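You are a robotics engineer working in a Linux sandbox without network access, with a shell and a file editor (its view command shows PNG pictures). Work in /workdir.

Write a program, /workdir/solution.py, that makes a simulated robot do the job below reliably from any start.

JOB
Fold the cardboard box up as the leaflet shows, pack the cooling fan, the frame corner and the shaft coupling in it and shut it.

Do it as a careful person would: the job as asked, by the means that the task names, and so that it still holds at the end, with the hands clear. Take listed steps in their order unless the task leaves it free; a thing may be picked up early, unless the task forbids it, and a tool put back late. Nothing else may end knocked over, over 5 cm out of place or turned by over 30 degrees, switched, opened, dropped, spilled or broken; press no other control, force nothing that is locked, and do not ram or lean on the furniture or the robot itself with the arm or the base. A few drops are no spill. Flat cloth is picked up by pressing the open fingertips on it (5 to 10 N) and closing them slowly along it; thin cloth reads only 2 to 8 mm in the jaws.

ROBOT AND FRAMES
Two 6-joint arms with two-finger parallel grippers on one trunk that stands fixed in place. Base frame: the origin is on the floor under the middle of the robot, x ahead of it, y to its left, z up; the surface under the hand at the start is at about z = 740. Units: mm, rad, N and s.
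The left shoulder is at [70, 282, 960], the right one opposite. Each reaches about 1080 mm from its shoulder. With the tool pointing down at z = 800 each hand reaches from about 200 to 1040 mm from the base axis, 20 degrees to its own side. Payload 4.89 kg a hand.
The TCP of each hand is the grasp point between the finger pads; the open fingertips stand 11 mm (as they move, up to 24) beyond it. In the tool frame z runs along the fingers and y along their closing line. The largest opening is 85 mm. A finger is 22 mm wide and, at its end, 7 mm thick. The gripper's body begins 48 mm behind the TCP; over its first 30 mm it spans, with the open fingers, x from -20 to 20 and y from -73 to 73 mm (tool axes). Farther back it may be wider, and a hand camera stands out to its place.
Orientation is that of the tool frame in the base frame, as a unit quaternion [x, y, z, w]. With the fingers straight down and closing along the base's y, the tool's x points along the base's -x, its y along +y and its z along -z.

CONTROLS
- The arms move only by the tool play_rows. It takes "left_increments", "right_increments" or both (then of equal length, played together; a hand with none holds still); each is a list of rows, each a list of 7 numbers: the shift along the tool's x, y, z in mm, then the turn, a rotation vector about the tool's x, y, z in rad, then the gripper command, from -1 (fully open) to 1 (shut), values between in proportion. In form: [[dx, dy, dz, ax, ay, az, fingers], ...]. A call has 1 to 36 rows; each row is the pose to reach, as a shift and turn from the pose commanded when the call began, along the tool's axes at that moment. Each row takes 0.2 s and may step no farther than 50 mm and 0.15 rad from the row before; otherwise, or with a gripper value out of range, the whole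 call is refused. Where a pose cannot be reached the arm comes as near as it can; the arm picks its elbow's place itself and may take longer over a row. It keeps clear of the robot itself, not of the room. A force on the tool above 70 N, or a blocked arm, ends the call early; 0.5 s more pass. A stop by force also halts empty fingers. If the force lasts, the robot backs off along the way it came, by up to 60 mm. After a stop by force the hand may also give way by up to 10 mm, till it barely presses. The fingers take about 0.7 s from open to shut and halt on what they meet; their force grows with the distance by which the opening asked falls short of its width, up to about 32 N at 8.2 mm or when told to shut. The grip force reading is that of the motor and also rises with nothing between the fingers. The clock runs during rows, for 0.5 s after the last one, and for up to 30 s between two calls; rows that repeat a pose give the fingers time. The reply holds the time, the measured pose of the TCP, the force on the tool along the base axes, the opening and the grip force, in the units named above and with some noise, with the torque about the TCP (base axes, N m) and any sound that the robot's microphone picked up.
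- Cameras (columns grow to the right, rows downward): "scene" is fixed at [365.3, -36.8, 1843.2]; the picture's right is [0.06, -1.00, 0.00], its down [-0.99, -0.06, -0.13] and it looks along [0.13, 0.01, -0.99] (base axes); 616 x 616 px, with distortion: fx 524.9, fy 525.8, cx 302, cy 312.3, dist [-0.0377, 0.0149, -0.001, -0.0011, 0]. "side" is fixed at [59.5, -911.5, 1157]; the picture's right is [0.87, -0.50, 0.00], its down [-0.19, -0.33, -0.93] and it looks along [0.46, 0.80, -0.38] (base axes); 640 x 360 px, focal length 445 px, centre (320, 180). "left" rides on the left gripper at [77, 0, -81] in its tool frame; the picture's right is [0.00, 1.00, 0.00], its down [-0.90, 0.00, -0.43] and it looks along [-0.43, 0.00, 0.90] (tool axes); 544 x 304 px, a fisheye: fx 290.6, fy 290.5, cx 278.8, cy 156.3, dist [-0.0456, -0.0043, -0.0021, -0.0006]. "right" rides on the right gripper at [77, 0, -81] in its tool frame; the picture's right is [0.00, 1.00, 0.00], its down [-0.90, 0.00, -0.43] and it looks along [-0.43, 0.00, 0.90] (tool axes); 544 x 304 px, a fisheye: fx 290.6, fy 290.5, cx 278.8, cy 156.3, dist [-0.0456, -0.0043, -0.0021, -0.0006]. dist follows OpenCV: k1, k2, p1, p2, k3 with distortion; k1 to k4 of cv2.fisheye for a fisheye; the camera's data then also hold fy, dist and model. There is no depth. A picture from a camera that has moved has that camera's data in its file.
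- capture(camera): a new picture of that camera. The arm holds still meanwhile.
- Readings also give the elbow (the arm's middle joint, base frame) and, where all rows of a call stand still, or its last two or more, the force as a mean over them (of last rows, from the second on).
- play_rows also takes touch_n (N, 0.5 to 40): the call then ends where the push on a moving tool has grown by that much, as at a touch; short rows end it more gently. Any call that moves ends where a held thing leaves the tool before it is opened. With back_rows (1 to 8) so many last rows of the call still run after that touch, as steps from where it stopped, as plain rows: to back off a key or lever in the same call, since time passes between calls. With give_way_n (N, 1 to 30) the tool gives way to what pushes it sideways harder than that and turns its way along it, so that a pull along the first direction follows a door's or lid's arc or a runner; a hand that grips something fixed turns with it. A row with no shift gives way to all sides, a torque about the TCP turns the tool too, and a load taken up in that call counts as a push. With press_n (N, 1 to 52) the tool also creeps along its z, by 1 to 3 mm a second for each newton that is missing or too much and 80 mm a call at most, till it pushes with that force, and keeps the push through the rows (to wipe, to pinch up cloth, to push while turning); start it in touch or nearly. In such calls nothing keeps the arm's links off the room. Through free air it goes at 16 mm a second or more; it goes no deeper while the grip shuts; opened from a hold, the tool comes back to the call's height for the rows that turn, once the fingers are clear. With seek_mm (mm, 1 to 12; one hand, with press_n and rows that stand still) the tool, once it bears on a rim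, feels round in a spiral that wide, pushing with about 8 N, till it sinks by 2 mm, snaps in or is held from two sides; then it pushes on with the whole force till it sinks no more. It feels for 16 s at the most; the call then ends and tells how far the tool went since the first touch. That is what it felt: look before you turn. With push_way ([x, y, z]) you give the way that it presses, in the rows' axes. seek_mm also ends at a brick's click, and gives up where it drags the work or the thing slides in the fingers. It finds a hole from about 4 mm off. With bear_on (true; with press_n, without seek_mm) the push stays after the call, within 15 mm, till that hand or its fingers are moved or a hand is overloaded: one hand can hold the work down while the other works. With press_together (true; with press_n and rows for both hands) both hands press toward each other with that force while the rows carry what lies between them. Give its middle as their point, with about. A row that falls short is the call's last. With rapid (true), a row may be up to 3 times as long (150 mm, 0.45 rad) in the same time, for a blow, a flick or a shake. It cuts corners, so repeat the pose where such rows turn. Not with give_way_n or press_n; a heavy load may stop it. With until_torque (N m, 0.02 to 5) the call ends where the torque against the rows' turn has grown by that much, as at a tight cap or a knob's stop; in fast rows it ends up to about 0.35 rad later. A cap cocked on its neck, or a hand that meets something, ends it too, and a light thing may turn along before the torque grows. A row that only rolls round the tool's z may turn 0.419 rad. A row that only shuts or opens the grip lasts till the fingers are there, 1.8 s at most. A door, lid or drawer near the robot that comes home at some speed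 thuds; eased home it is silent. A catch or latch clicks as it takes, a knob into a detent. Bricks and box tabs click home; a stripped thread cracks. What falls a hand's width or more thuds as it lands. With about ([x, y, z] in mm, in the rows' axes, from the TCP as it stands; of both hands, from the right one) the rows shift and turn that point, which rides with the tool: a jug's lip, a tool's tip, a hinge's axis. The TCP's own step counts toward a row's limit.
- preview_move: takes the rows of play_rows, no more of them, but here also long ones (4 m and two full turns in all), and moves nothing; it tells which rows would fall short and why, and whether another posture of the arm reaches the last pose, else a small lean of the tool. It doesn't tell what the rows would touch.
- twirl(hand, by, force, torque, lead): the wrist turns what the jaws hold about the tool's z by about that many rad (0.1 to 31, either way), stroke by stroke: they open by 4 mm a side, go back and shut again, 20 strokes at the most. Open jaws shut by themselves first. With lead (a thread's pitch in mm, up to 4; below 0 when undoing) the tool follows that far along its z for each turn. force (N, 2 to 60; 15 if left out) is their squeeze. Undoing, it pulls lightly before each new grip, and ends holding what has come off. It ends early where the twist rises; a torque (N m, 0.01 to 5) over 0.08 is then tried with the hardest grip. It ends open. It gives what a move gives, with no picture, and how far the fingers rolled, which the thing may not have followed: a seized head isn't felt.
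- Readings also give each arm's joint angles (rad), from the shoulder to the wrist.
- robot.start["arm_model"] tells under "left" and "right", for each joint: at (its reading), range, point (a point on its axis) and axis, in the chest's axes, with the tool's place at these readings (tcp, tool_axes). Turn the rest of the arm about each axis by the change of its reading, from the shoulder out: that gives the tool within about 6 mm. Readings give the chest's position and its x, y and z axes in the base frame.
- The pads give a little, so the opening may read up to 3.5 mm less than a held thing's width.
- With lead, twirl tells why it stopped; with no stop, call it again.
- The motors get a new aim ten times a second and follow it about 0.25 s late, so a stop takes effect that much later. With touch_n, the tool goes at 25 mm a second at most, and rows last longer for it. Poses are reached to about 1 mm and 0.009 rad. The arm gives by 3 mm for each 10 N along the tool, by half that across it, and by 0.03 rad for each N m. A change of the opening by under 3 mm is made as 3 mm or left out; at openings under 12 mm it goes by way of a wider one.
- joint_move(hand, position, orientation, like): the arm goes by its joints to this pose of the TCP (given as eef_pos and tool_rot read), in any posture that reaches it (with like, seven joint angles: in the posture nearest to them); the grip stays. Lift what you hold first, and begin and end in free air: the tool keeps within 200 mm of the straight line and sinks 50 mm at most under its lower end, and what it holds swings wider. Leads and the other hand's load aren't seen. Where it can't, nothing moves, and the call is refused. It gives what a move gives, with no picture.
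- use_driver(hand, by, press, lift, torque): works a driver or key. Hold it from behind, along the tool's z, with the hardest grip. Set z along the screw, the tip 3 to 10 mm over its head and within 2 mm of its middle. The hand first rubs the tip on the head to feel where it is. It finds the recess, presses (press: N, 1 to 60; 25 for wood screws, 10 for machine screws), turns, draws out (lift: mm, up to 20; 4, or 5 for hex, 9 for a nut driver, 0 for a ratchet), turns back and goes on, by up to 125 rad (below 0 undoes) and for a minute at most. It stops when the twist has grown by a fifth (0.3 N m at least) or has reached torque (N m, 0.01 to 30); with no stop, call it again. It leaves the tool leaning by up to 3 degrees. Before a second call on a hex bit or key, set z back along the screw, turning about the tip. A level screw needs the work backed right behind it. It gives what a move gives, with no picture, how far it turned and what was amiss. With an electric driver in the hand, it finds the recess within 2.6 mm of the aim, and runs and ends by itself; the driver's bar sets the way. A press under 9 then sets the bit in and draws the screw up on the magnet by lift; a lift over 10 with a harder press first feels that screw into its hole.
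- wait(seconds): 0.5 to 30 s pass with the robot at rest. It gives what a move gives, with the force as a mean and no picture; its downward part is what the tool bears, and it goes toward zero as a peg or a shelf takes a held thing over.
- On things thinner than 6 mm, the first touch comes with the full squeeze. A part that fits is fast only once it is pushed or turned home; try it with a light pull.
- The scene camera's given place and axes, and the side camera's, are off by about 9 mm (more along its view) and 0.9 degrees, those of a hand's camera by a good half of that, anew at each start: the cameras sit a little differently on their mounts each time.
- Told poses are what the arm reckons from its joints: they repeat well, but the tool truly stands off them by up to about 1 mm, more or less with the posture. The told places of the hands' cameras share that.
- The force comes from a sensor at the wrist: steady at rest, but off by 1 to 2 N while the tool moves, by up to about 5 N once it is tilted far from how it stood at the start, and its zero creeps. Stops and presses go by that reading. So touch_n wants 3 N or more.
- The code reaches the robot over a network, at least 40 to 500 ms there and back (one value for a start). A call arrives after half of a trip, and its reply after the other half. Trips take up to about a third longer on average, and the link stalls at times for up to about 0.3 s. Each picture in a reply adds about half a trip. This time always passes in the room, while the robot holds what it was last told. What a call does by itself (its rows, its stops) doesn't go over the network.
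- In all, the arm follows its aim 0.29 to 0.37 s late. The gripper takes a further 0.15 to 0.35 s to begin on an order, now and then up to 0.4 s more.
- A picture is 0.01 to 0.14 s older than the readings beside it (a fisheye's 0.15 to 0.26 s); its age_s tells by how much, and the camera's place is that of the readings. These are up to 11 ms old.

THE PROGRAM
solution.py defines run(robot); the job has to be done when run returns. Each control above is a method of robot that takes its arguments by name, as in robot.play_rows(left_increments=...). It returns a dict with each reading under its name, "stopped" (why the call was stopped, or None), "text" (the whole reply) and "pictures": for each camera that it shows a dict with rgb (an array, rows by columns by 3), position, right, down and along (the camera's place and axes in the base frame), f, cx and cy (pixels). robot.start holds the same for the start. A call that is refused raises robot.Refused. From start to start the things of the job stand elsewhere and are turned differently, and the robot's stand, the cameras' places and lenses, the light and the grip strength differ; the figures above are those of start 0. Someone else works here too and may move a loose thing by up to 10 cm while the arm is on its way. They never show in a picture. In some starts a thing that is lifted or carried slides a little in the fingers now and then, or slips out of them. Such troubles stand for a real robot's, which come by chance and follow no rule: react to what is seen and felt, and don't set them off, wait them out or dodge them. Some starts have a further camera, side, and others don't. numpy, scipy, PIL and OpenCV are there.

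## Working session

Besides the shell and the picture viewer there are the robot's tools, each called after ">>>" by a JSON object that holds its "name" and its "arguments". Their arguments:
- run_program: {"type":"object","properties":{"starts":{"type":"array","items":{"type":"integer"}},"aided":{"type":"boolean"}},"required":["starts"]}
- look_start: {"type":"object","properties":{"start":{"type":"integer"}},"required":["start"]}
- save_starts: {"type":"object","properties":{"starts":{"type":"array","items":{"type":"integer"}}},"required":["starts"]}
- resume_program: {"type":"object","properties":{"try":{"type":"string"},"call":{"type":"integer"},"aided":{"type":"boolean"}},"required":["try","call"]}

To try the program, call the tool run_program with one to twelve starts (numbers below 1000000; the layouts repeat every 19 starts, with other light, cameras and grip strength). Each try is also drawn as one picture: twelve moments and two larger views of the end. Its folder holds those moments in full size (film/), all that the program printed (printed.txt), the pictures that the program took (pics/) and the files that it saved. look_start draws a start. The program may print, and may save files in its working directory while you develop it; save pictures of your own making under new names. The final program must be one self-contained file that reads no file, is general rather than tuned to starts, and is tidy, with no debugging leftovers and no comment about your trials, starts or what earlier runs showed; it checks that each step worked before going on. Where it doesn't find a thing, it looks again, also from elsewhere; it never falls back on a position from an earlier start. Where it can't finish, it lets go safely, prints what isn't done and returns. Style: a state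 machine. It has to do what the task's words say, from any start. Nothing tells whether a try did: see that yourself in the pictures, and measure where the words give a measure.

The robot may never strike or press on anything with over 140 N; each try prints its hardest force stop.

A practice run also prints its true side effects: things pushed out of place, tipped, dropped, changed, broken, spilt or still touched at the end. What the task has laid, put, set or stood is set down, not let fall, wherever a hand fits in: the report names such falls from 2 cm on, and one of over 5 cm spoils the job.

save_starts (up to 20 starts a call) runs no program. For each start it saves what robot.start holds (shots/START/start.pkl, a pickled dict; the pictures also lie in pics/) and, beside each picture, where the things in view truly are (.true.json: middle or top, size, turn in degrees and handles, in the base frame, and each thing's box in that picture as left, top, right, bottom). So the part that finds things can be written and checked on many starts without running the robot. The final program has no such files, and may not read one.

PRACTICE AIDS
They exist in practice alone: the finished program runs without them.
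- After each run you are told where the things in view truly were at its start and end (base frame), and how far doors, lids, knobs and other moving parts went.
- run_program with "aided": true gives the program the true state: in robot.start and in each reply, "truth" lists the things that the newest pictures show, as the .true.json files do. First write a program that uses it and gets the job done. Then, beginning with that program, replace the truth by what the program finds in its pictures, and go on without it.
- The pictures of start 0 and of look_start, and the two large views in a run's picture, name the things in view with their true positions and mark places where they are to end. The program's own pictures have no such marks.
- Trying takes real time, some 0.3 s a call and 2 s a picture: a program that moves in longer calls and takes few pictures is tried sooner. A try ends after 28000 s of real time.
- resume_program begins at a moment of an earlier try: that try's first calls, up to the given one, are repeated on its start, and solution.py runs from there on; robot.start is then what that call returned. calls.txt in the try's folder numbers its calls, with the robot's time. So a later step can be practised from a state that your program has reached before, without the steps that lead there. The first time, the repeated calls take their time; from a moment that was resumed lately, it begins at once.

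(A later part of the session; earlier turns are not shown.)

View /workdir/tmp/m0.png

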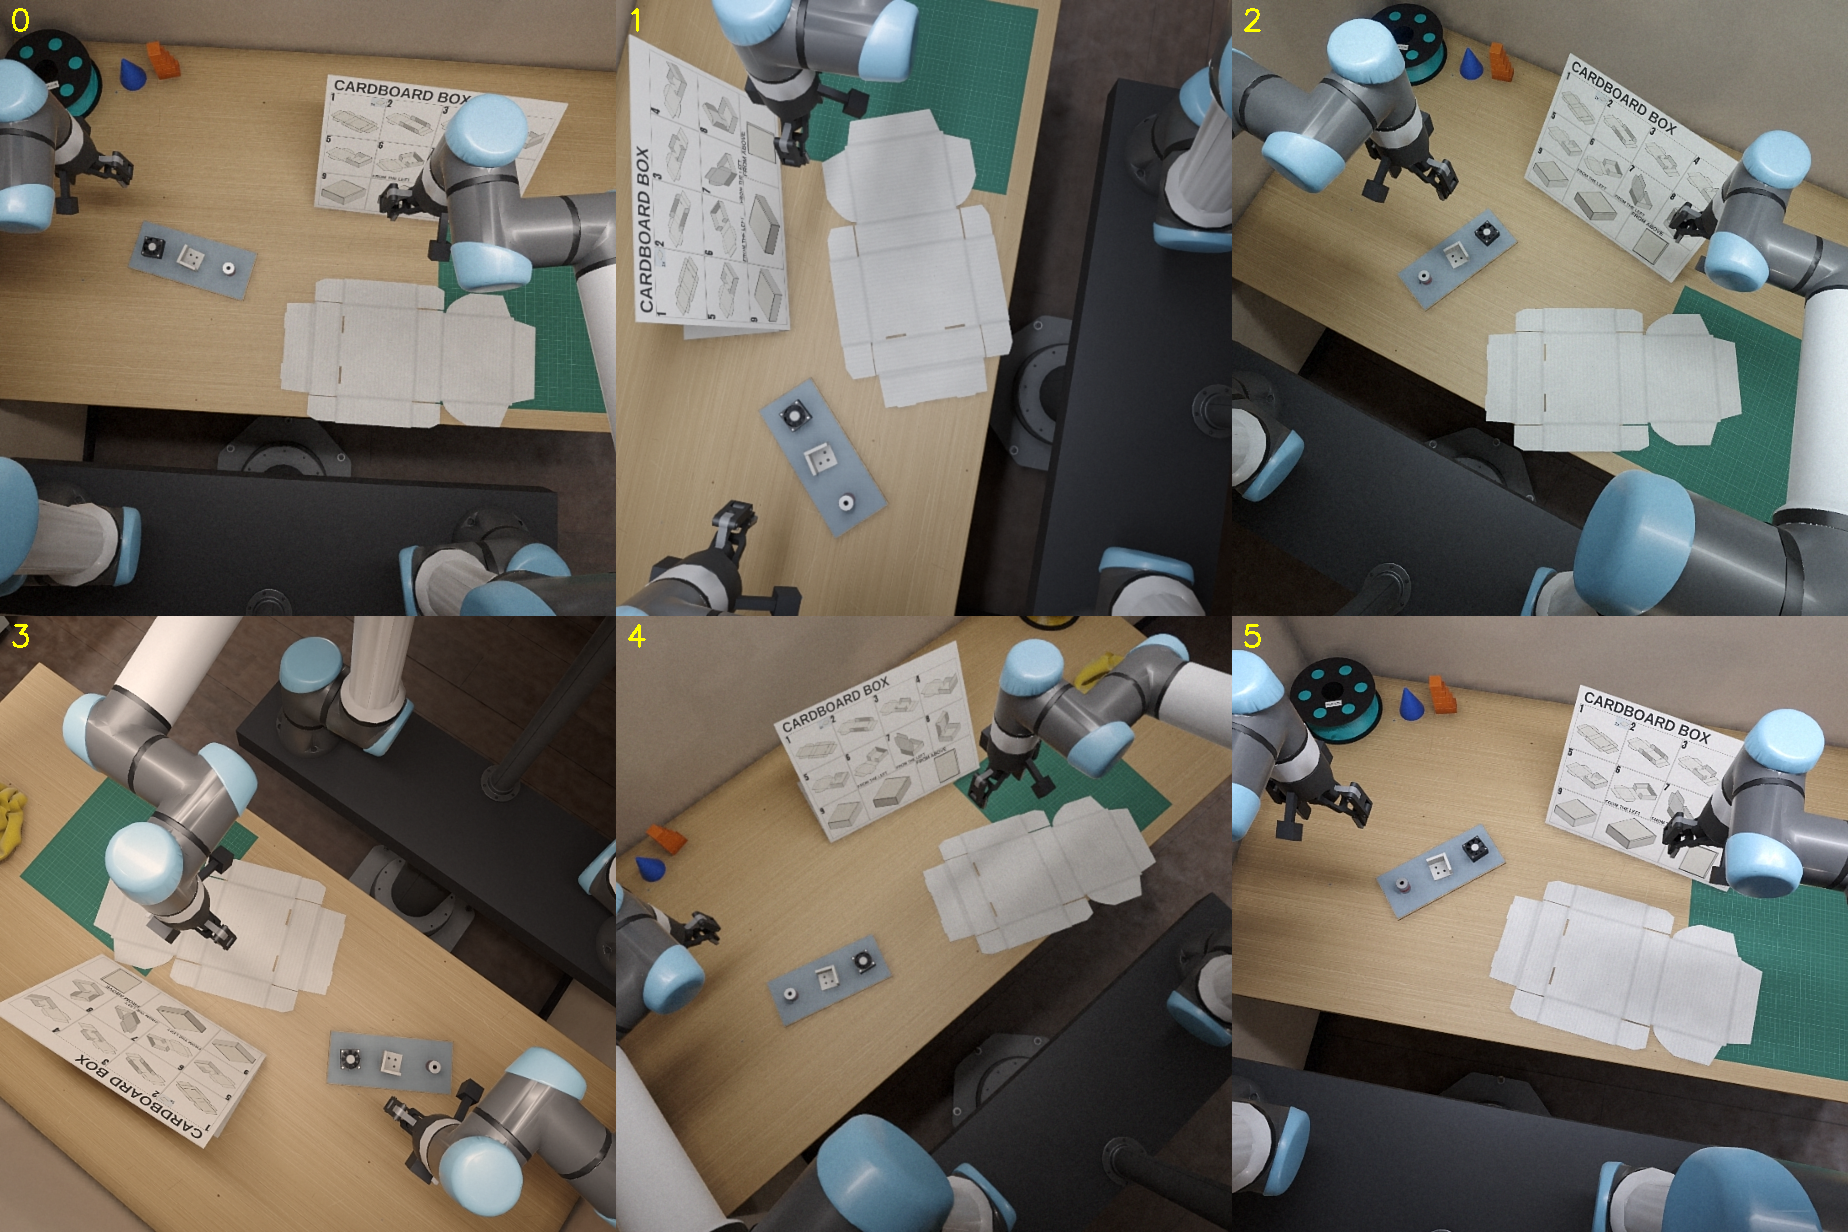

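View /workdir/tmp/m1.png

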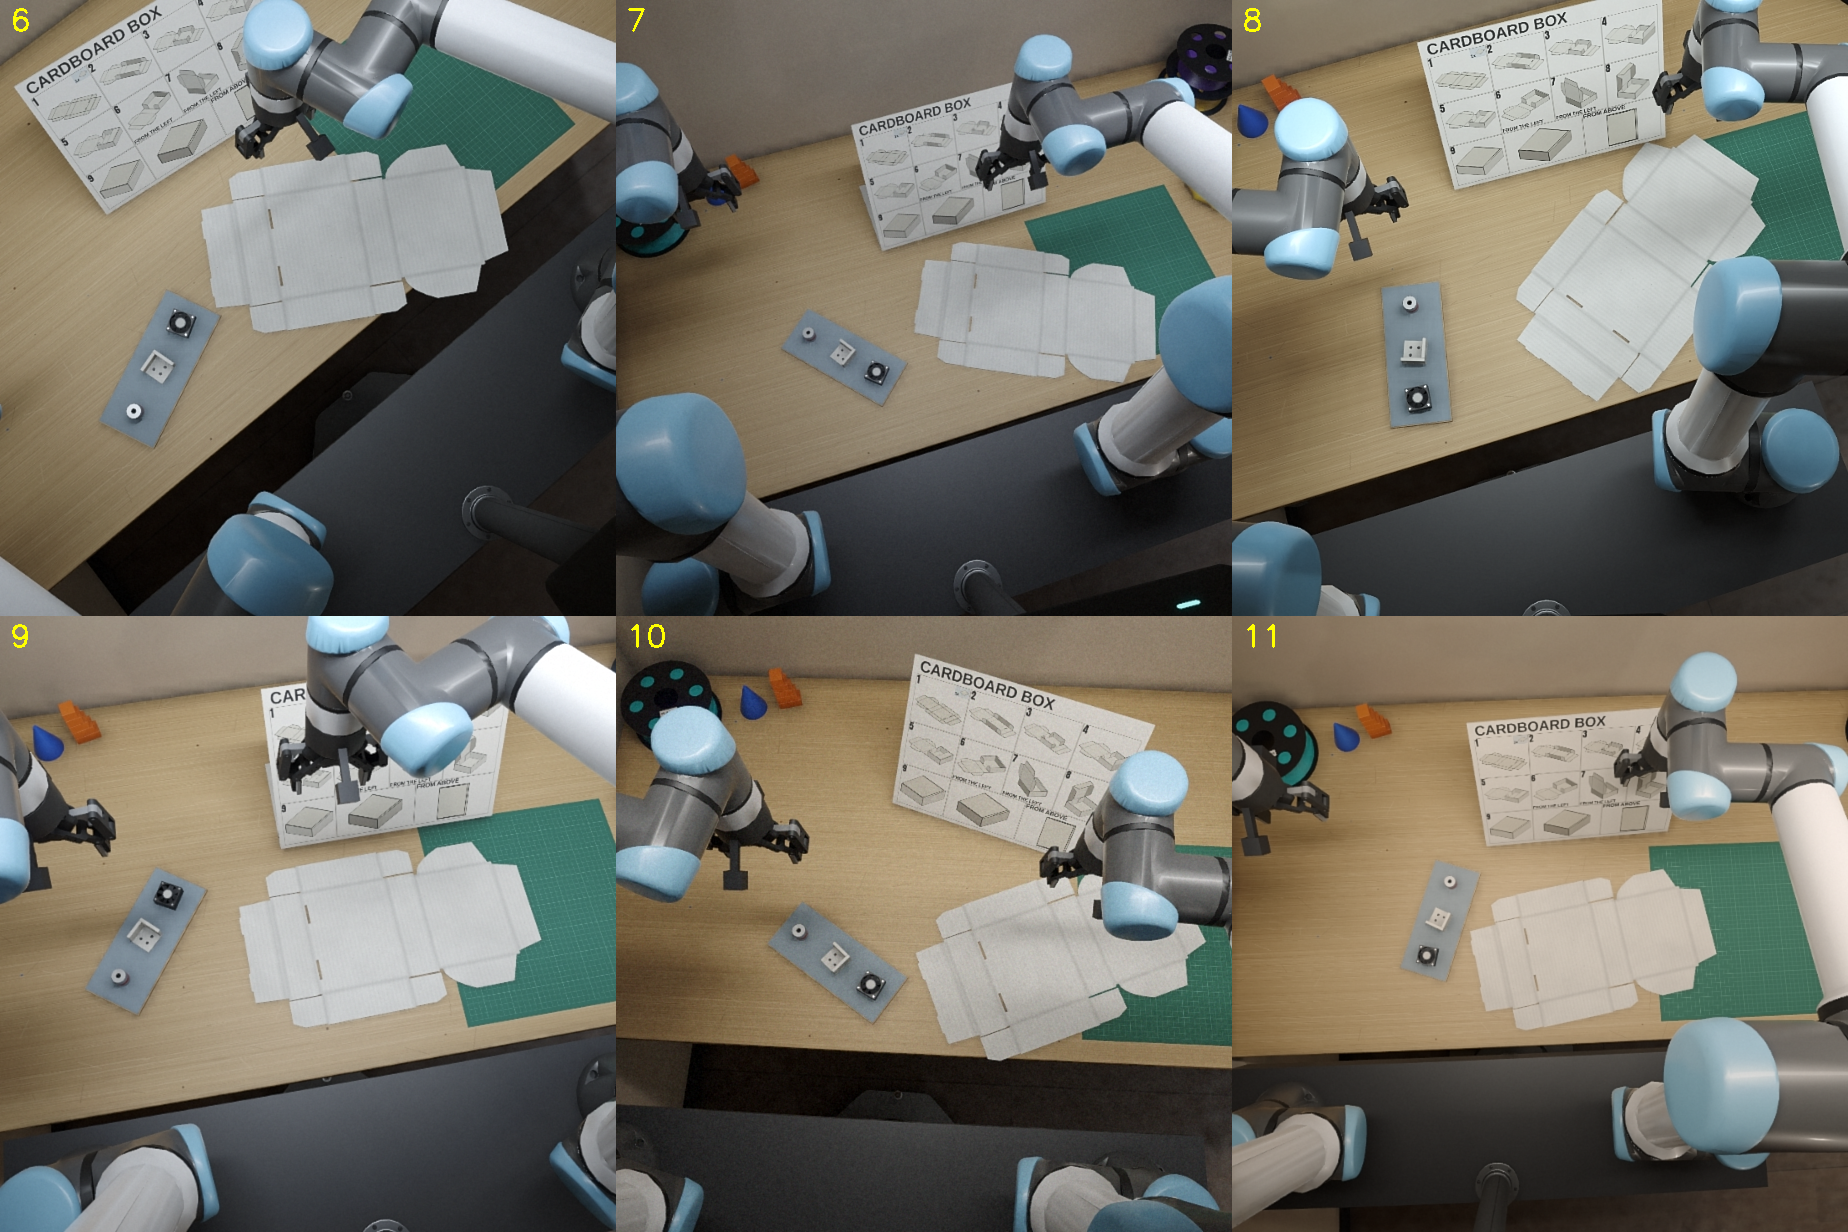

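View /workdir/tmp/m2.png

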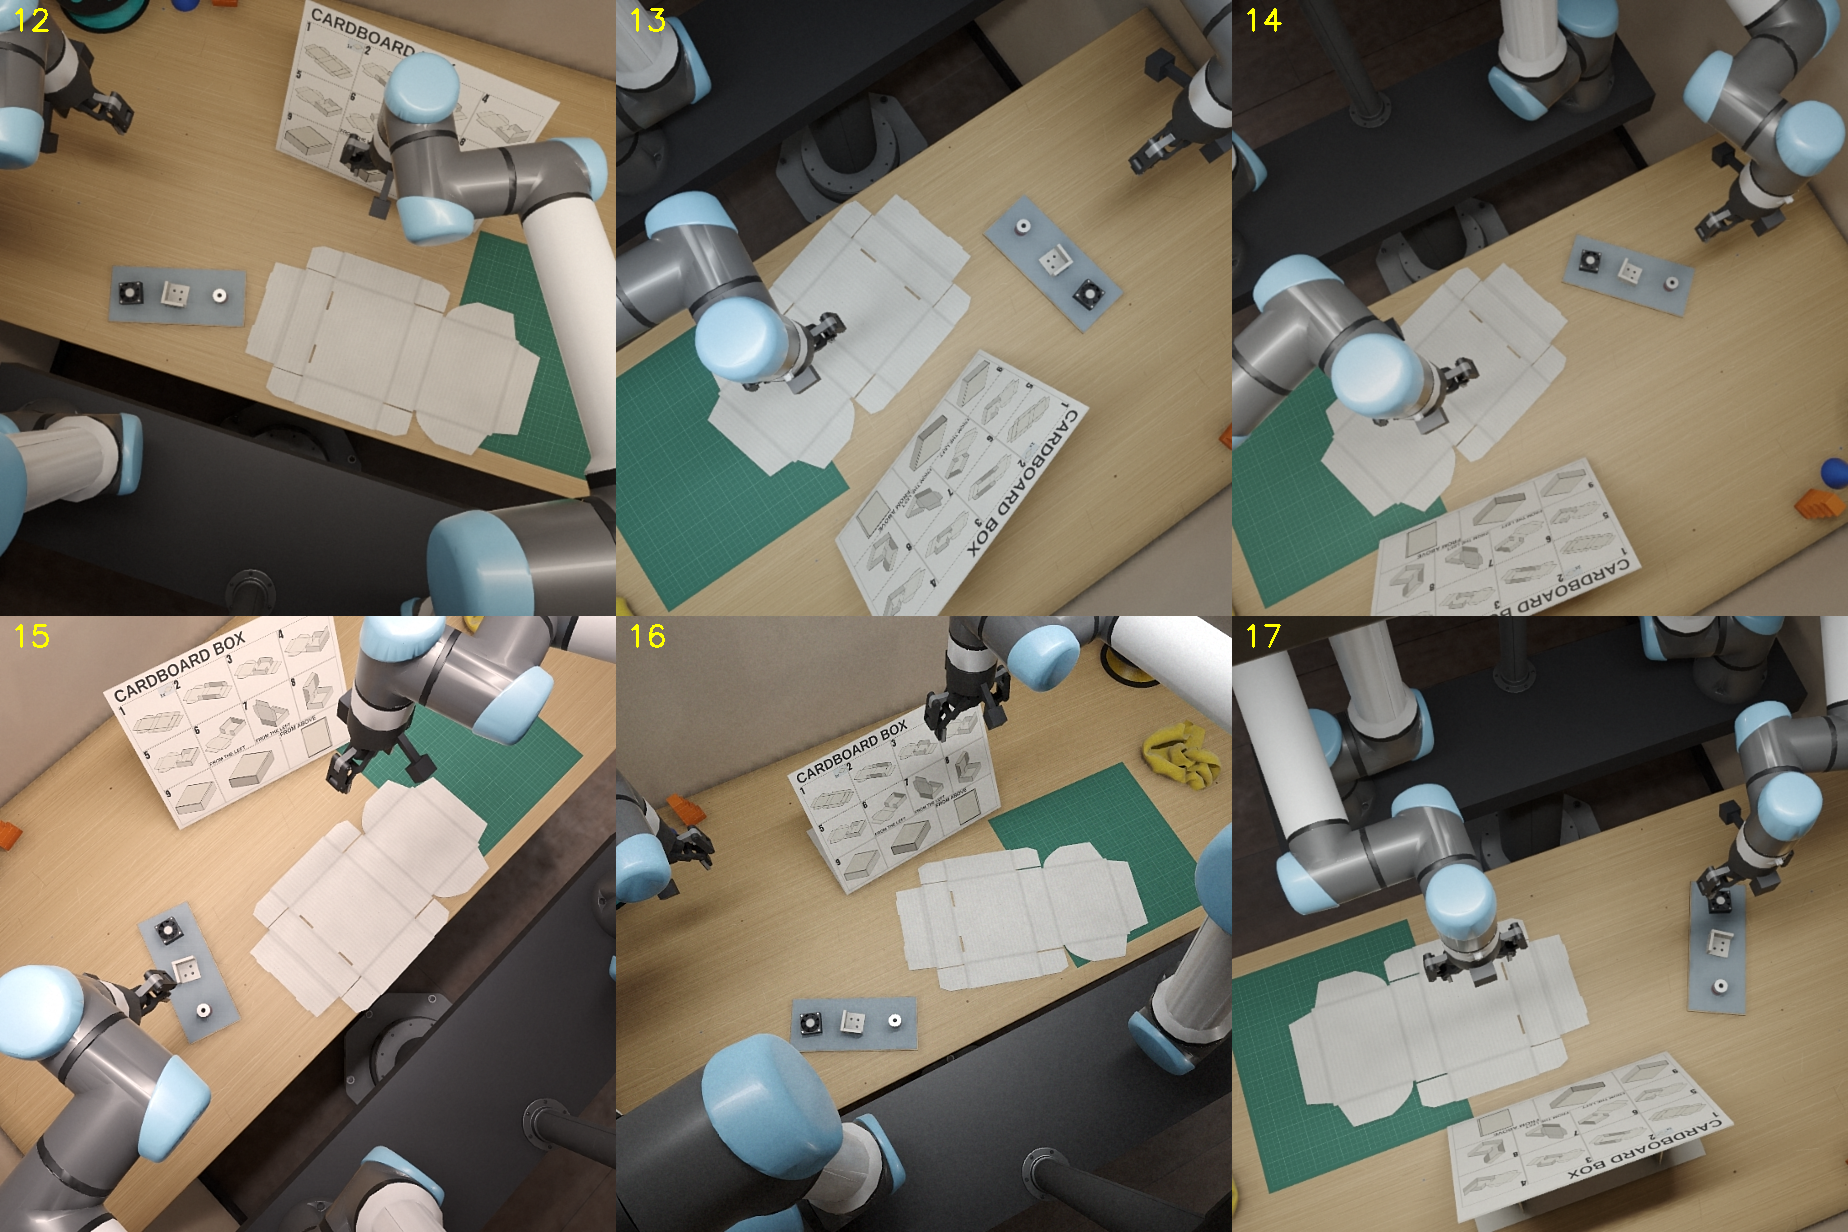

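```bash
cd /workdir; cat > lib0.py <<'EOF'
import numpy as np, cv2
from scipy.spatial.transform import Rotation as Rot
def unit(v):
    v=np.asarray(v,float); return v/np.linalg.norm(v)
class Arms:
    def __init__(s,robot):
        s.robot=robot; s.last=robot.start
        s.p={h:np.array(s.last[h+'_eef_pos']) for h in('left','right')}
        s.R={h:Rot.from_quat(s.last[h+'_tool_rot']).as_matrix() for h in('left','right')}
        s.g={h:-1. for h in('left','right')}
    def go(s,h,p,R=None,g=None,step=40,**kw):
        p=np.array(p,float); R=s.R[h] if R is None else R; g=s.g[h] if g is None else g
        d=s.R[h].T@(p-s.p[h]); a=Rot.from_matrix(s.R[h].T@R).as_rotvec()
        n=max(1,int(np.ceil(max(np.linalg.norm(d)/step,np.linalg.norm(a)/.13))))
        rows=[[*(d*k/n),*(a*k/n),g] for k in range(1,n+1)]
        rows=[[float(x) for x in r] for r in rows]
        r=s.robot.play_rows(**{h+'_increments':rows},**kw)
        s.p[h]=p; s.R[h]=R; s.g[h]=g; s.last=r
        if r['stopped']:
            s.p[h]=np.array(r[h+'_eef_pos']); s.R[h]=Rot.from_quat(r[h+'_tool_rot']).as_matrix()
        return r
EOF
cat > solution.py <<'EOF'
import sys,os
print(os.getcwd(), os.listdir('.'), __file__)
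EOF
cat lib0.py >> solution.py
cat >> solution.py <<'EOF'
def run(robot):
    A=Arms(robot)
    print([x for x in dir(robot) if not x.startswith('_')])
    import json
    print(json.dumps(robot.start.get('truth'))[:6000])
    R0=A.R['right'].copy()
    yaw=np.radians(-4)
    Rz=Rot.from_euler('z',yaw).as_matrix()
    R=Rz@Rot.from_euler('y',-np.radians(37.5)).as_matrix()@R0
    n=Rz@np.array([-.89,0,.45]); up=Rz@np.array([.45,0,.89]); le=Rz@np.array([0,1,0])
    c=np.array([785,-257,873.])
    r=A.go('right',[520,-210,1068],R)
    print(r['text']); print(r.keys())
    for v in (70,-5,-60):
      for u in (100,-100):
        cam=c+n*175+up*v+le*u
        r=A.go('right',cam-R@np.array([77,0,-81]),R)
        print(r['stopped'], list(r['pictures']))
        r=robot.capture(camera='right')
    print(r['text'])
    A.go('right',[520,-210,1000],R)
    for y in (-80,-230,-400):
        A.go('right',[590,y,900],R0)
        r=robot.capture(camera='right')
EOF
```

```text
(no output)
```

>>> {"name": "run_program", "arguments": {"starts": [0], "aided": true}}

```text
start 0: the program ran to its end; ended at 26 s after 20 calls; force stops 0; side effects: none; picture: runs/002_start0/film.png
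truly, at the start (base frame, mm): cardboard box middle [424.0, -193.0, 741.0], turned 179.0 degrees; cooling fan middle [617.0, 293.0, 758.0], turned -7.0 degrees; cardboard box inside top [424.0, -195.0, 743.0], turned 179.0 degrees; frame corner middle [598.0, 210.0, 762.0], turned -21.0 degrees; shaft coupling middle [578.0, 127.0, 763.0], turned -13.0 degrees; spares board middle [598.0, 210.0, 744.0], turned -13.0 degrees; cardboard box leaflet middle [814.0, -259.0, 873.0], turned -94.0 degrees; cardboard box left side middle [548.0, -195.0, 741.0], turned to 0.0 degrees (shut 90.0, open 0.0); cardboard box left back ear middle [546.0, -303.0, 741.0], turned to 0.0 degrees (shut 90.0, open 0.0); cardboard box left front ear middle [549.0, -88.0, 741.0], turned to -0.0 degrees (shut 90.0, open 0.0); cardboard box back wall middle [422.0, -303.0, 741.0], turned to -0.0 degrees (shut 90.0, open 0.0); cardboard box left lid wing middle [534.0, -412.0, 741.0], turned to 0.0 degrees (shut 90.0, open 0.0); cardboard box front wall middle [425.0, -84.0, 741.0], turned to -0.0 degrees (shut 90.0, open 0.0); printed cone middle [1010.0, 380.0, 775.0], turned -90.0 degrees; trial print middle [1030.0, 300.0, 785.0], turned -76.0 degrees; cardboard box wall top middle [426.0, -53.0, 741.0], turned to -0.0 degrees (shut 90.0, open 0.0)
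truly, at the end (base frame, mm): cardboard box middle [424.0, -193.0, 741.0], turned 179.0 degrees; cooling fan middle [617.0, 293.0, 758.0], turned -7.0 degrees; cardboard box inside top [424.0, -195.0, 743.0], turned 179.0 degrees; frame corner middle [598.0, 210.0, 762.0], turned -21.0 degrees; shaft coupling middle [578.0, 127.0, 763.0], turned -13.0 degrees; cardboard box left lid wing middle [534.0, -412.0, 741.0], turned to 0.0 degrees (shut 90.0, open 0.0); cardboard box left back ear middle [546.0, -303.0, 741.0], turned to 0.0 degrees (shut 90.0, open 0.0); cardboard box lid middle [421.0, -407.0, 741.0], turned to 0.0 degrees (shut 90.0, open 0.0); cardboard box back wall middle [422.0, -303.0, 741.0], turned to -0.0 degrees (shut 90.0, open 0.0); cardboard box lid flap middle [419.0, -506.0, 741.0], turned to 0.0 degrees (shut 90.0, open 0.0); cardboard box left side middle [548.0, -195.0, 741.0], turned to 0.0 degrees (shut 90.0, open 0.0); cardboard box leaflet middle [814.0, -259.0, 873.0], turned -94.0 degrees; spares board middle [598.0, 210.0, 744.0], turned -13.0 degrees; cardboard box right lid wing middle [307.0, -408.0, 741.0], turned to 0.0 degrees (shut 90.0, open 0.0); cardboard box right back ear middle [298.0, -299.0, 741.0], turned to 0.0 degrees (shut 90.0, open 0.0); cardboard box left front ear middle [549.0, -88.0, 741.0], turned to -0.0 degrees (shut 90.0, open 0.0)
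truly, parts that move: cardboard box left side turns from 90 (shut) to 0 (open) degrees: 0 at the start, 0 to 0 on the way, 0 at the end; cardboard box left back ear turns from 90 (shut) to 0 (open) degrees: 0 at the start, 0 to 0 on the way, 0 at the end; cardboard box left front ear turns from 90 (shut) to 0 (open) degrees: -0 at the start, -0 to -0 on the way, -0 at the end; cardboard box back wall turns from 90 (shut) to 0 (open) degrees: -0 at the start, -0 to -0 on the way, -0 at the end; cardboard box left lid wing turns from 90 (shut) to 0 (open) degrees: 0 at the start, 0 to 0 on the way, 0 at the end; cardboard box front wall turns from 90 (shut) to 0 (open) degrees: -0 at the start, -0 to -0 on the way, -0 at the end; cardboard box wall top turns from 90 (shut) to 0 (open) degrees: -0 at the start, -0 to -0 on the way, -0 at the end; cardboard box inner wall turns from 90 (shut) to 0 (open) degrees: -0 at the start, -0 to -0 on the way, -0 at the end
[[539.0, -65.0, 741.0]], "moves": "turns", "axis": [1.0, -0.01, 0.0], "pivot": [549.0, -117.0, 741.0], "now": -0.0, "shut_open": [90.0, 0.0]}, {"name": "cardboard box back wall", "centre": [422.0, -303.0, 741.0], "moves": "turns", "axis": [-1.0, 0.01, 0.0], "pivot": [422.0, -275.0, 741.0], "now": -0.0, "shut_open": [90.0, 0.0]}, {"name": "cardboard box left lid wing", "centre": [534.0, -412.0, 741.0], "handles": [[551.0, -425.0, 741.0]], "moves": "turns", "axis": [-0.01, -1.0, 0.0], "pivot": [513.0, -408.0, 741.0], "now": 0.0, "shut_open": [90.0, 0.0]}, {"name": "cardboard box front wall", "centre": [425.0, -84.0, 741.0], "moves": "turns", "axis": [1.0, -0.01, 0.0], "pivot": [425.0, -112.0, 741.0], "now": -0.0, "shut_open": [90.0, 0.0]}, {"name": "printed cone", "centre": [1010.0, 380.0, 775.0], "size": [60.0, 60.0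, 70.0], "yaw": -90.0, "tilt": 0, "foot_top_z": [740.0, 810.0]}, {"name": "trial print", "centre": [1030.0, 300.0, 785.0], "size": [50.0, 30.0, 90.0], "yaw": -76.0, "tilt": 0, "foot_top_z": [740.0, 830.0]}, {"name": "cardboard box wall top", "centre": [426.0, -53.0, 741.0], "moves": "turns", "axis": [1.0, -0.01, 0.0], "pivot": [426.0, -57.0, 741.0], "now": -0.0, "shut_open": [90.0, 0.0]}]
time_s: 2.0
left_eef_pos: [679.8, 332.6, 985.0]
left_tool_rot: [0.0, 1.0, 0.0, 0.0]
left_contact_force: [0.4, 0.9, 0.2]
left_wrist_torque: [-0.13, 0.03, 0.01]
left_width: 85.0
left_grip_force: 0.1
left_joint angles: [-0.077, 0.342, 0.0, 1.576, 1.918, 1.571, -0.077]
left_elbow: [202.9, 423.9, 1359.7]
right_eef_pos: [520.1, -210.0, 1068.0]
right_tool_rot: [0.035, 0.946, -0.01, 0.321]
right_contact_force: [1.3, 0.5, -1.1]
right_wrist_torque: [-0.04, 0.07, -0.06]
right_width: 85.0
right_grip_force: 0.0
right_joint angles: [0.255, -0.169, 0.0, 2.211, 2.67, 1.765, 0.264]
right_elbow: [-11.1, -431.1, 1379.1]
right joints allow a turn about the tool's z of: [2.793, -3.316]
chest position: [-0.0, 0.1, 960.0]
chest axes: [[1.0, -0.0001, -0.0001], [0.0001, 1.0, 0.0], [0.0001, 0.0, 1.0]]
dict_keys(['stopped', 'text', 'time_s', 'left_eef_pos', 'left_tool_rot', 'left_contact_force', 'left_wrist_torque', 'left_width', 'left_grip_force', 'left_joint angles', 'left_elbow', 'right_eef_pos', 'right_tool_rot', 'right_contact_force', 'right_wrist_torque', 'right_width', 'right_grip_force', 'right_joint angles', 'right_elbow', "right joints allow a turn about the tool's z of", 'chest position', 'chest axes', 'truth', 'pictures'])
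None []
None []
None []
None []
None []
None []
taken
```

```bash
cd /workdir; ls -R runs | head -60; cat runs/002_start0/calls.txt; head -c 600 runs/002_start0/printed.txt
```

```text
runs:
002_start0

runs/002_start0:
calls.txt
film
film.png
pics
printed.txt
solution.py

runs/002_start0/film:
00_0s.png
01_0s.png
02_7s.png
03_7s.png
04_12s.png
05_12s.png
06_17s.png
07_17s.png
08_23s.png
09_23s.png
10_26s.png
11_26s.png

runs/002_start0/pics:
000_left.json
000_left.png
000_right.json
000_right.png
000_scene.json
000_scene.png
000_side.json
000_side.png
003_right.json
003_right.png
006_right.json
006_right.png
008_right.json
008_right.png
011_right.json
011_right.png
013_right.json
013_right.png
015_right.json
015_right.png
019_right.json
019_right.png
022_right.json
022_right.png
024_right.json
024_right.png
1 2.0 s play_rows
2 4.2 s play_rows
3 4.5 s capture
4 6.7 s play_rows
5 6.9 s capture
6 9.3 s play_rows
7 9.5 s capture
8 11.7 s play_rows
9 12.0 s capture
10 14.2 s play_rows
11 14.4 s capture
12 16.5 s play_rows
13 16.8 s capture
14 19.2 s play_rows
15 21.2 s play_rows
16 21.5 s capture
17 23.3 s play_rows
18 23.6 s capture
19 25.6 s play_rows
20 25.8 s capture
/workdir/runs/002_start0 ['.link', 'solution.py', 'printed.txt', 'pics'] solution.py
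['Refused', 'start']
[{"name": "cardboard box", "centre": [424.0, -193.0, 741.0], "size": [193.0, 163.0, 3.0], "yaw": 179.0, "tilt": 0, "foot_top_z": [740.0, 743.0]}, {"name": "cooling fan", "centre": [617.0, 293.0, 758.0], "size": [40.0, 40.0, 20.0], "yaw": -7.0, "tilt": 0, "foot_top_z": [748.0, 768.0]}, {"name": "cardboard box inside", "top": [424.0, -195.0, 743.0], "size": [166.0, 126.0], "yaw": 179.0}, {"name": "frame corner", "centre": [598.0, 210.0, 762.0], "size": [42.0, 42.0, 28.0], "yaw": -21.0, "tilt
```

View /workdir/runs/002_start0/film.png

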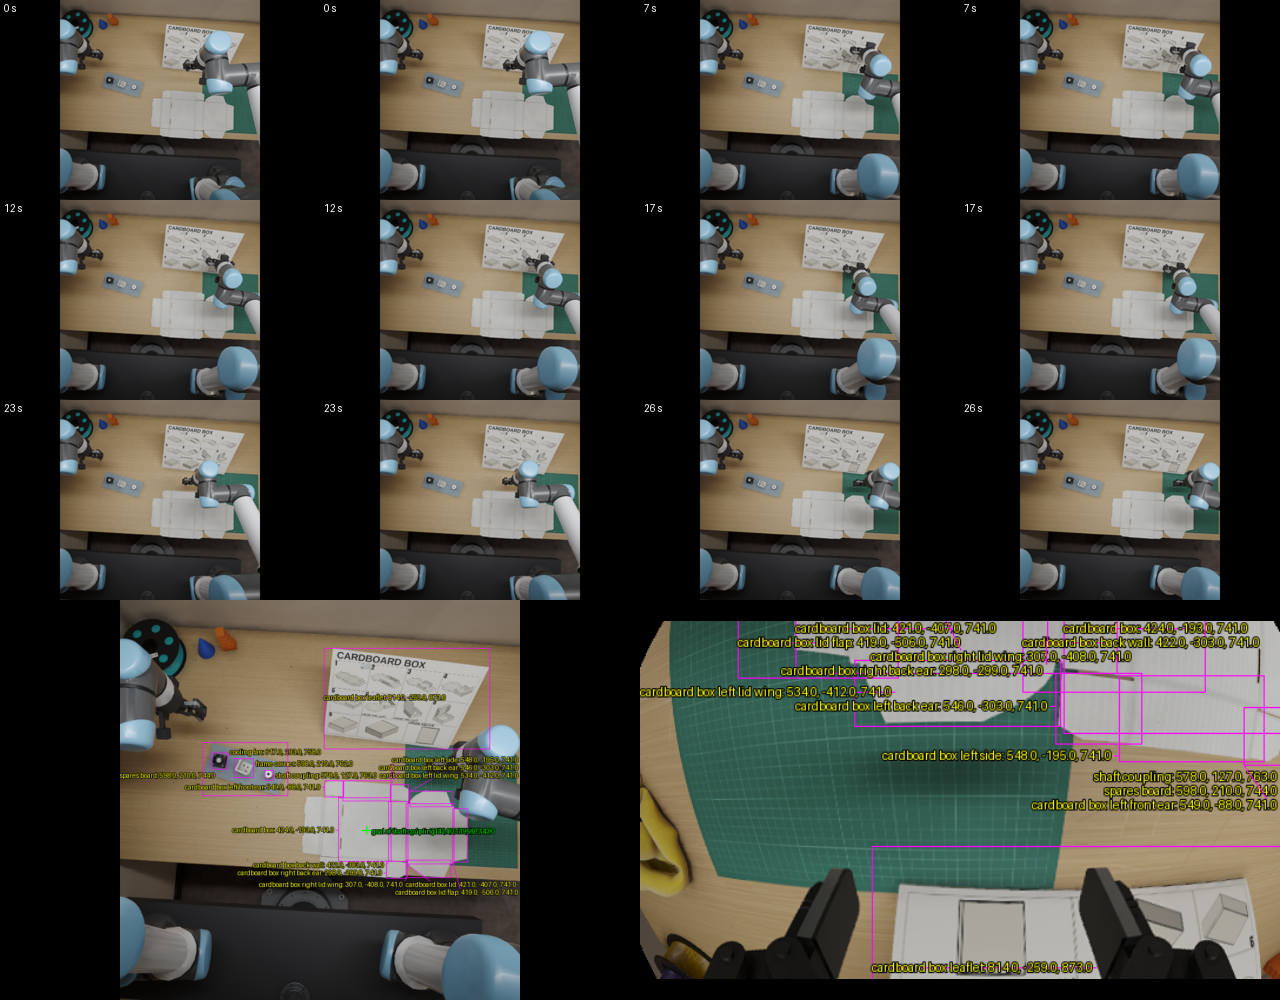

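```bash
cd /workdir; python3 -c "
import cv2,numpy as np
ims=[cv2.resize(cv2.imread(f'runs/002_start0/pics/{n:03d}_right.png')[::-1,::-1],None,fx=1.8,fy=1.8,interpolation=cv2.INTER_CUBIC) for n in (3,6,8,11,13,15)]
cv2.imwrite('tmp/a.png',np.vstack([np.hstack(ims[i:i+2]) for i in (0,2,4)]))
"
```

```text
(no output)
```

View /workdir/tmp/a.png

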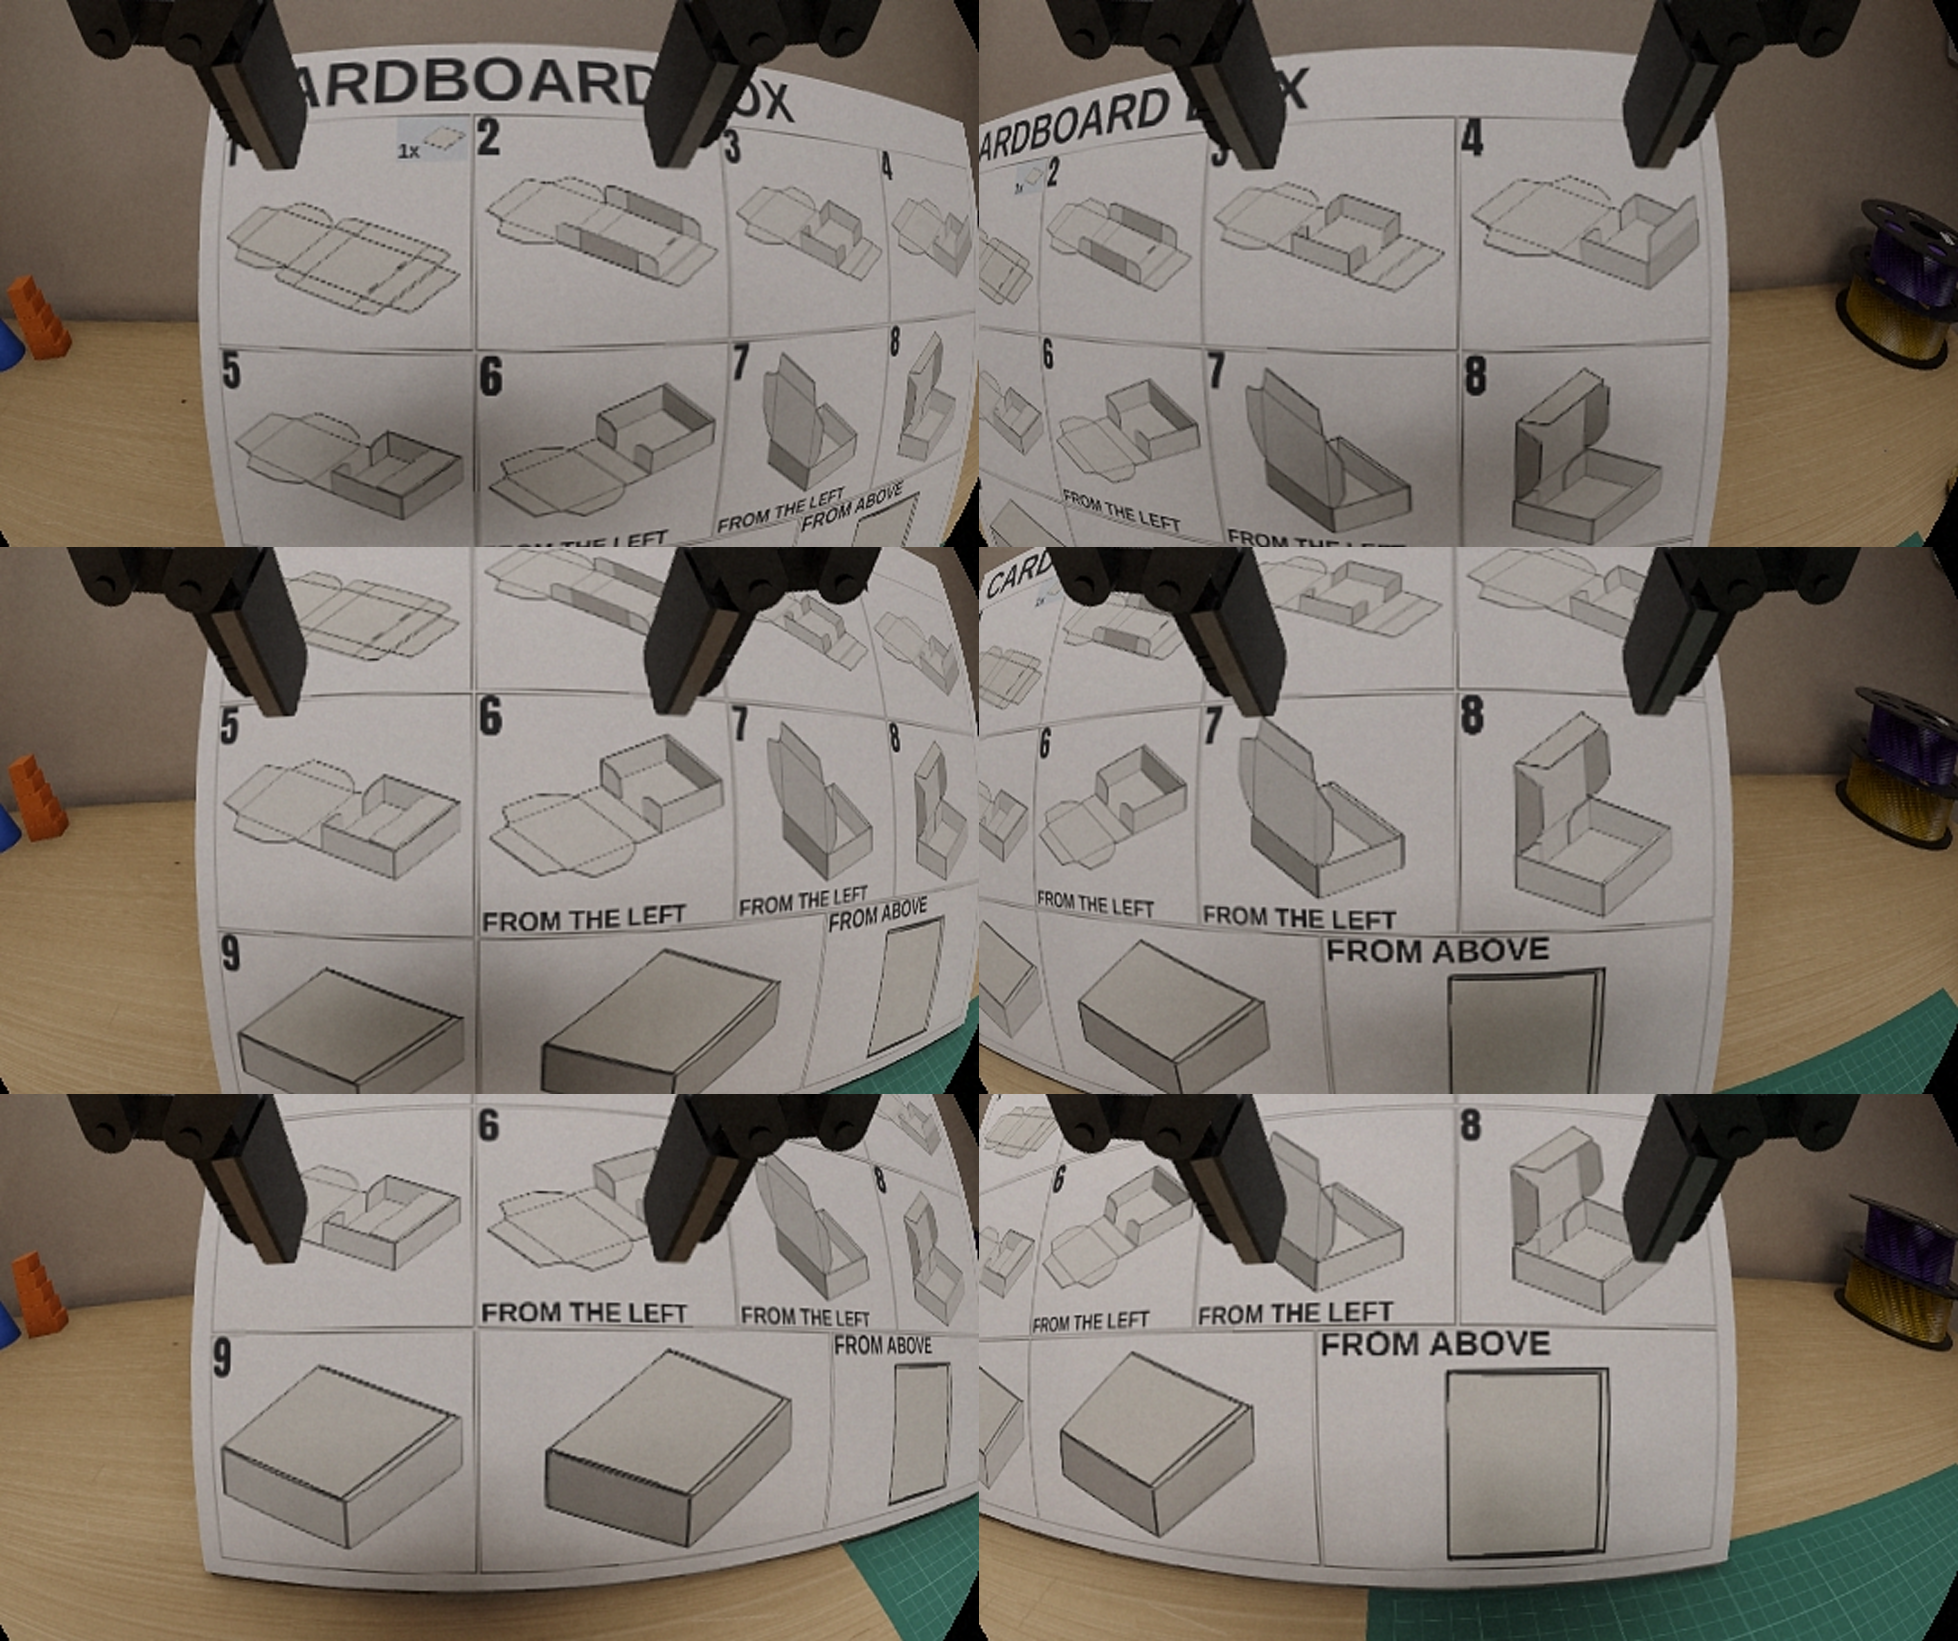

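```bash
cd /workdir; cat > geo.py <<'EOF'
import json,glob,numpy as np,collections
acc=collections.defaultdict(list)
for s in range(19):
    T={}
    for f in glob.glob(f'shots/{s}/pics/*.true.json'):
        for t in json.load(open(f))['things']: T[t['name']]=t
    b=T['cardboard box']; c=np.array(b['centre'])
    # yaw from pivots
    th=np.radians(b['yaw']-180)
    ang=[]
    for n in('cardboard box lid flap','cardboard box lid','cardboard box inner wall','cardboard box wall top'):
        if n in T: ang.append(np.array(T[n]['centre'][:2]))
    if len(ang)>=2:
        P=np.array(ang+[c[:2]]); u,sv,vt=np.linalg.svd(P-P.mean(0)); d=vt[0]*np.sign(vt[0][1]); th=np.arctan2(-d[0],d[1])
    R=np.array([[np.cos(th),-np.sin(th),0],[np.sin(th),np.cos(th),0],[0,0,1]])
    print(s,c,round(np.degrees(th),1),b['yaw'],[ (n,t['centre']) for n,t in T.items() if not n.startswith('cardboard') and n not in('cooling fan','frame corner','shaft coupling','spares board')][:9] if s<2 else '')
    for n,t in T.items():
        if n.startswith('cardboard box') and 'leaf' not in n:
            for k in('centre','pivot','top'):
                if k in t: acc[n,k].append(R.T@(np.array(t[k])-c))
            if 'handles' in t: acc[n,'handle'].append(R.T@(np.array(t['handles'][0])-c))
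            if 'axis' in t: acc[n,'axis'].append(R.T@np.array(t['axis']))
for k in sorted(acc): print(k,len(acc[k]),np.round(np.mean(acc[k],0),1),np.round(np.std(acc[k],0),1))
EOF
python3 geo.py
python3 -c "
import cv2,numpy as np
ims=[cv2.resize(cv2.imread(f'runs/002_start0/pics/{n:03d}_right.png')[::-1,::-1],None,fx=1.8,fy=1.8,interpolation=cv2.INTER_CUBIC) for n in (19,22,24)]
cv2.imwrite('tmp/a.png',np.vstack(ims))
"
```

```text
0 [ 424. -193.  741.] -1.0 179.0 [('printed cone', [1010.0, 380.0, 775.0]), ('trial print', [1030.0, 300.0, 785.0])]
1 [ 445. -116.  741.] 20.1 -160.0 []
2 [ 429. -149.  741.] 26.4 -154.0 
3 [ 506. -252.  741.] 21.8 -158.0 
4 [ 482. -260.  741.] -20.5 160.0 
5 [ 472. -186.  741.] -6.4 174.0 
6 [456. -87. 741.] -30.1 150.0 
7 [ 423. -250.  741.] -25.2 155.0 
8 [ 431. -305.  741.] 34.7 -145.0 
9 [420. -55. 741.] 1.7 -179.0 
10 [ 459. -273.  741.] 22.3 -158.0 
11 [ 382. -161.  741.] 9.7 -170.0 
12 [397. -55. 741.] -1.2 179.0 
13 [ 512. -220.  741.] 15.2 -165.0 
14 [480. -55. 741.] -341.0 -161.0 
15 [428. -38. 741.] 1.8 -178.0 
16 [ 405. -161.  741.] -16.3 164.0 
17 [ 534. -306.  741.] -2.7 177.0 
18 [ 412. -149.  741.] 7.7 -172.0 
('cardboard box', 'centre') 19 [0. 0. 0.] [0. 0. 0.]
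('cardboard box back wall', 'axis') 19 [-1. -0.  0.] [0. 0. 0.]
('cardboard box back wall', 'centre') 19 [   0.2 -109.4    0. ] [0.4 0.4 0. ]
('cardboard box back wall', 'pivot') 19 [  0.1 -81.6   0. ] [0.5 0.4 0. ]
('cardboard box front wall', 'axis') 13 [1. 0. 0.] [0. 0. 0.]
('cardboard box front wall', 'centre') 13 [ -0.  109.3   0. ] [0.6 0.4 0. ]
('cardboard box front wall', 'pivot') 13 [-0.  81.5  0. ] [0.6 0.4 0. ]
('cardboard box inner wall', 'axis') 8 [1. 0. 0.] [0. 0. 0.]
('cardboard box inner wall', 'centre') 8 [1.000e-01 1.707e+02 0.000e+00] [0.2 0.5 0. ]
('cardboard box inner wall', 'handle') 8 [  0.2 189.6   0. ] [0.4 0.5 0. ]
('cardboard box inner wall', 'pivot') 8 [1.000e-01 1.434e+02 0.000e+00] [0.5 0.3 0. ]
('cardboard box inside', 'top') 19 [ 0.1 -1.8  2. ] [0.4 0.5 0. ]
('cardboard box left back ear', 'axis') 19 [-1. -0.  0.] [0. 0. 0.]
('cardboard box left back ear', 'centre') 19 [ 124.2 -107.5    0. ] [0.3 0.6 0. ]
('cardboard box left back ear', 'handle') 19 [ 113.2 -130.     0. ] [0.5 0.5 0. ]
('cardboard box left back ear', 'pivot') 19 [124.8 -78.1   0. ] [0.2 0.5 0. ]
('cardboard box left front ear', 'axis') 18 [1. 0. 0.] [0. 0. 0.]
('cardboard box left front ear', 'centre') 18 [124.  107.7   0. ] [0.5 0.4 0. ]
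('cardboard box left front ear', 'handle') 18 [113.1 130.3   0. ] [0.5 0.6 0. ]
('cardboard box left front ear', 'pivot') 18 [124.7  78.3   0. ] [0.6 0.5 0. ]
('cardboard box left lid wing', 'axis') 15 [ 0. -1.  0.] [0. 0. 0.]
('cardboard box left lid wing', 'centre') 15 [ 113.4 -216.7    0. ] [0.4 0.6 0. ]
('cardboard box left lid wing', 'handle') 15 [ 131.3 -229.8    0. ] [0.6 0.6 0. ]
('cardboard box left lid wing', 'pivot') 15 [  92.3 -213.4    0. ] [0.5 0.4 0. ]
('cardboard box left side', 'axis') 19 [ 0. -1.  0.] [0. 0. 0.]
('cardboard box left side', 'centre') 19 [1.243e+02 1.000e-01 0.000e+00] [0.3 0.4 0. ]
('cardboard box left side', 'pivot') 19 [96.5  0.   0. ] [0.4 0.5 0. ]
('cardboard box lid', 'axis') 12 [-1. -0.  0.] [0. 0. 0.]
('cardboard box lid', 'centre') 12 [   0.3 -213.3    0. ] [0.5 0.4 0. ]
('cardboard box lid', 'pivot') 12 [   0.  -136.7    0. ] [0.3 0.4 0. ]
('cardboard box lid flap', 'axis') 8 [-1. -0.  0.] [0. 0. 0.]
('cardboard box lid flap', 'centre') 8 [  -0.  -312.8    0. ] [0.1 0.4 0. ]
('cardboard box lid flap', 'handle') 8 [   0.5 -328.5    0. ] [0.4 0.4 0. ]
('cardboard box lid flap', 'pivot') 8 [ 2.000e-01 -2.898e+02  0.000e+00] [0.2 0.3 0. ]
('cardboard box right back ear', 'axis') 9 [-1. -0.  0.] [0. 0. 0.]
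('cardboard box right back ear', 'centre') 9 [-124.  -107.8    0. ] [0.4 0.5 0. ]
('cardboard box right back ear', 'handle') 9 [-119.6 -130.3    0. ] [0.3 0.5 0. ]
('cardboard box right back ear', 'pivot') 9 [-124.6  -78.4    0. ] [0.3 0.3 0. ]
('cardboard box right front ear', 'axis') 4 [1. 0. 0.] [0. 0. 0.]
('cardboard box right front ear', 'centre') 4 [-123.8  107.4    0. ] [0.3 0.1 0. ]
('cardboard box right front ear', 'handle') 4 [-119.8  130.4    0. ] [0.4 0.1 0. ]
('cardboard box right front ear', 'pivot') 4 [-124.8   78.1    0. ] [0.3 0.2 0. ]
('cardboard box right lid wing', 'axis') 6 [-0.  1.  0.] [0. 0. 0.]
('cardboard box right lid wing', 'centre') 6 [-113.2 -216.7    0. ] [0.2 0.4 0. ]
('cardboard box right lid wing', 'handle') 6 [-130.8 -229.8    0. ] [0.2 0.5 0. ]
('cardboard box right lid wing', 'pivot') 6 [ -91.7 -213.5    0. ] [0.3 0.1 0. ]
('cardboard box right side', 'axis') 9 [-0.  1.  0.] [0. 0. 0.]
('cardboard box right side', 'centre') 9 [-124.2   -0.     0. ] [0.4 0.5 0. ]
('cardboard box right side', 'pivot') 9 [-96.4  -0.2   0. ] [0.4 0.4 0. ]
('cardboard box wall top', 'axis') 10 [1. 0. 0.] [0. 0. 0.]
('cardboard box wall top', 'centre') 10 [-1.0e-01  1.4e+02  0.0e+00] [0.2 0.4 0. ]
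('cardboard box wall top', 'pivot') 10 [  0.  136.4   0. ] [0.4 0.4 0. ]
```

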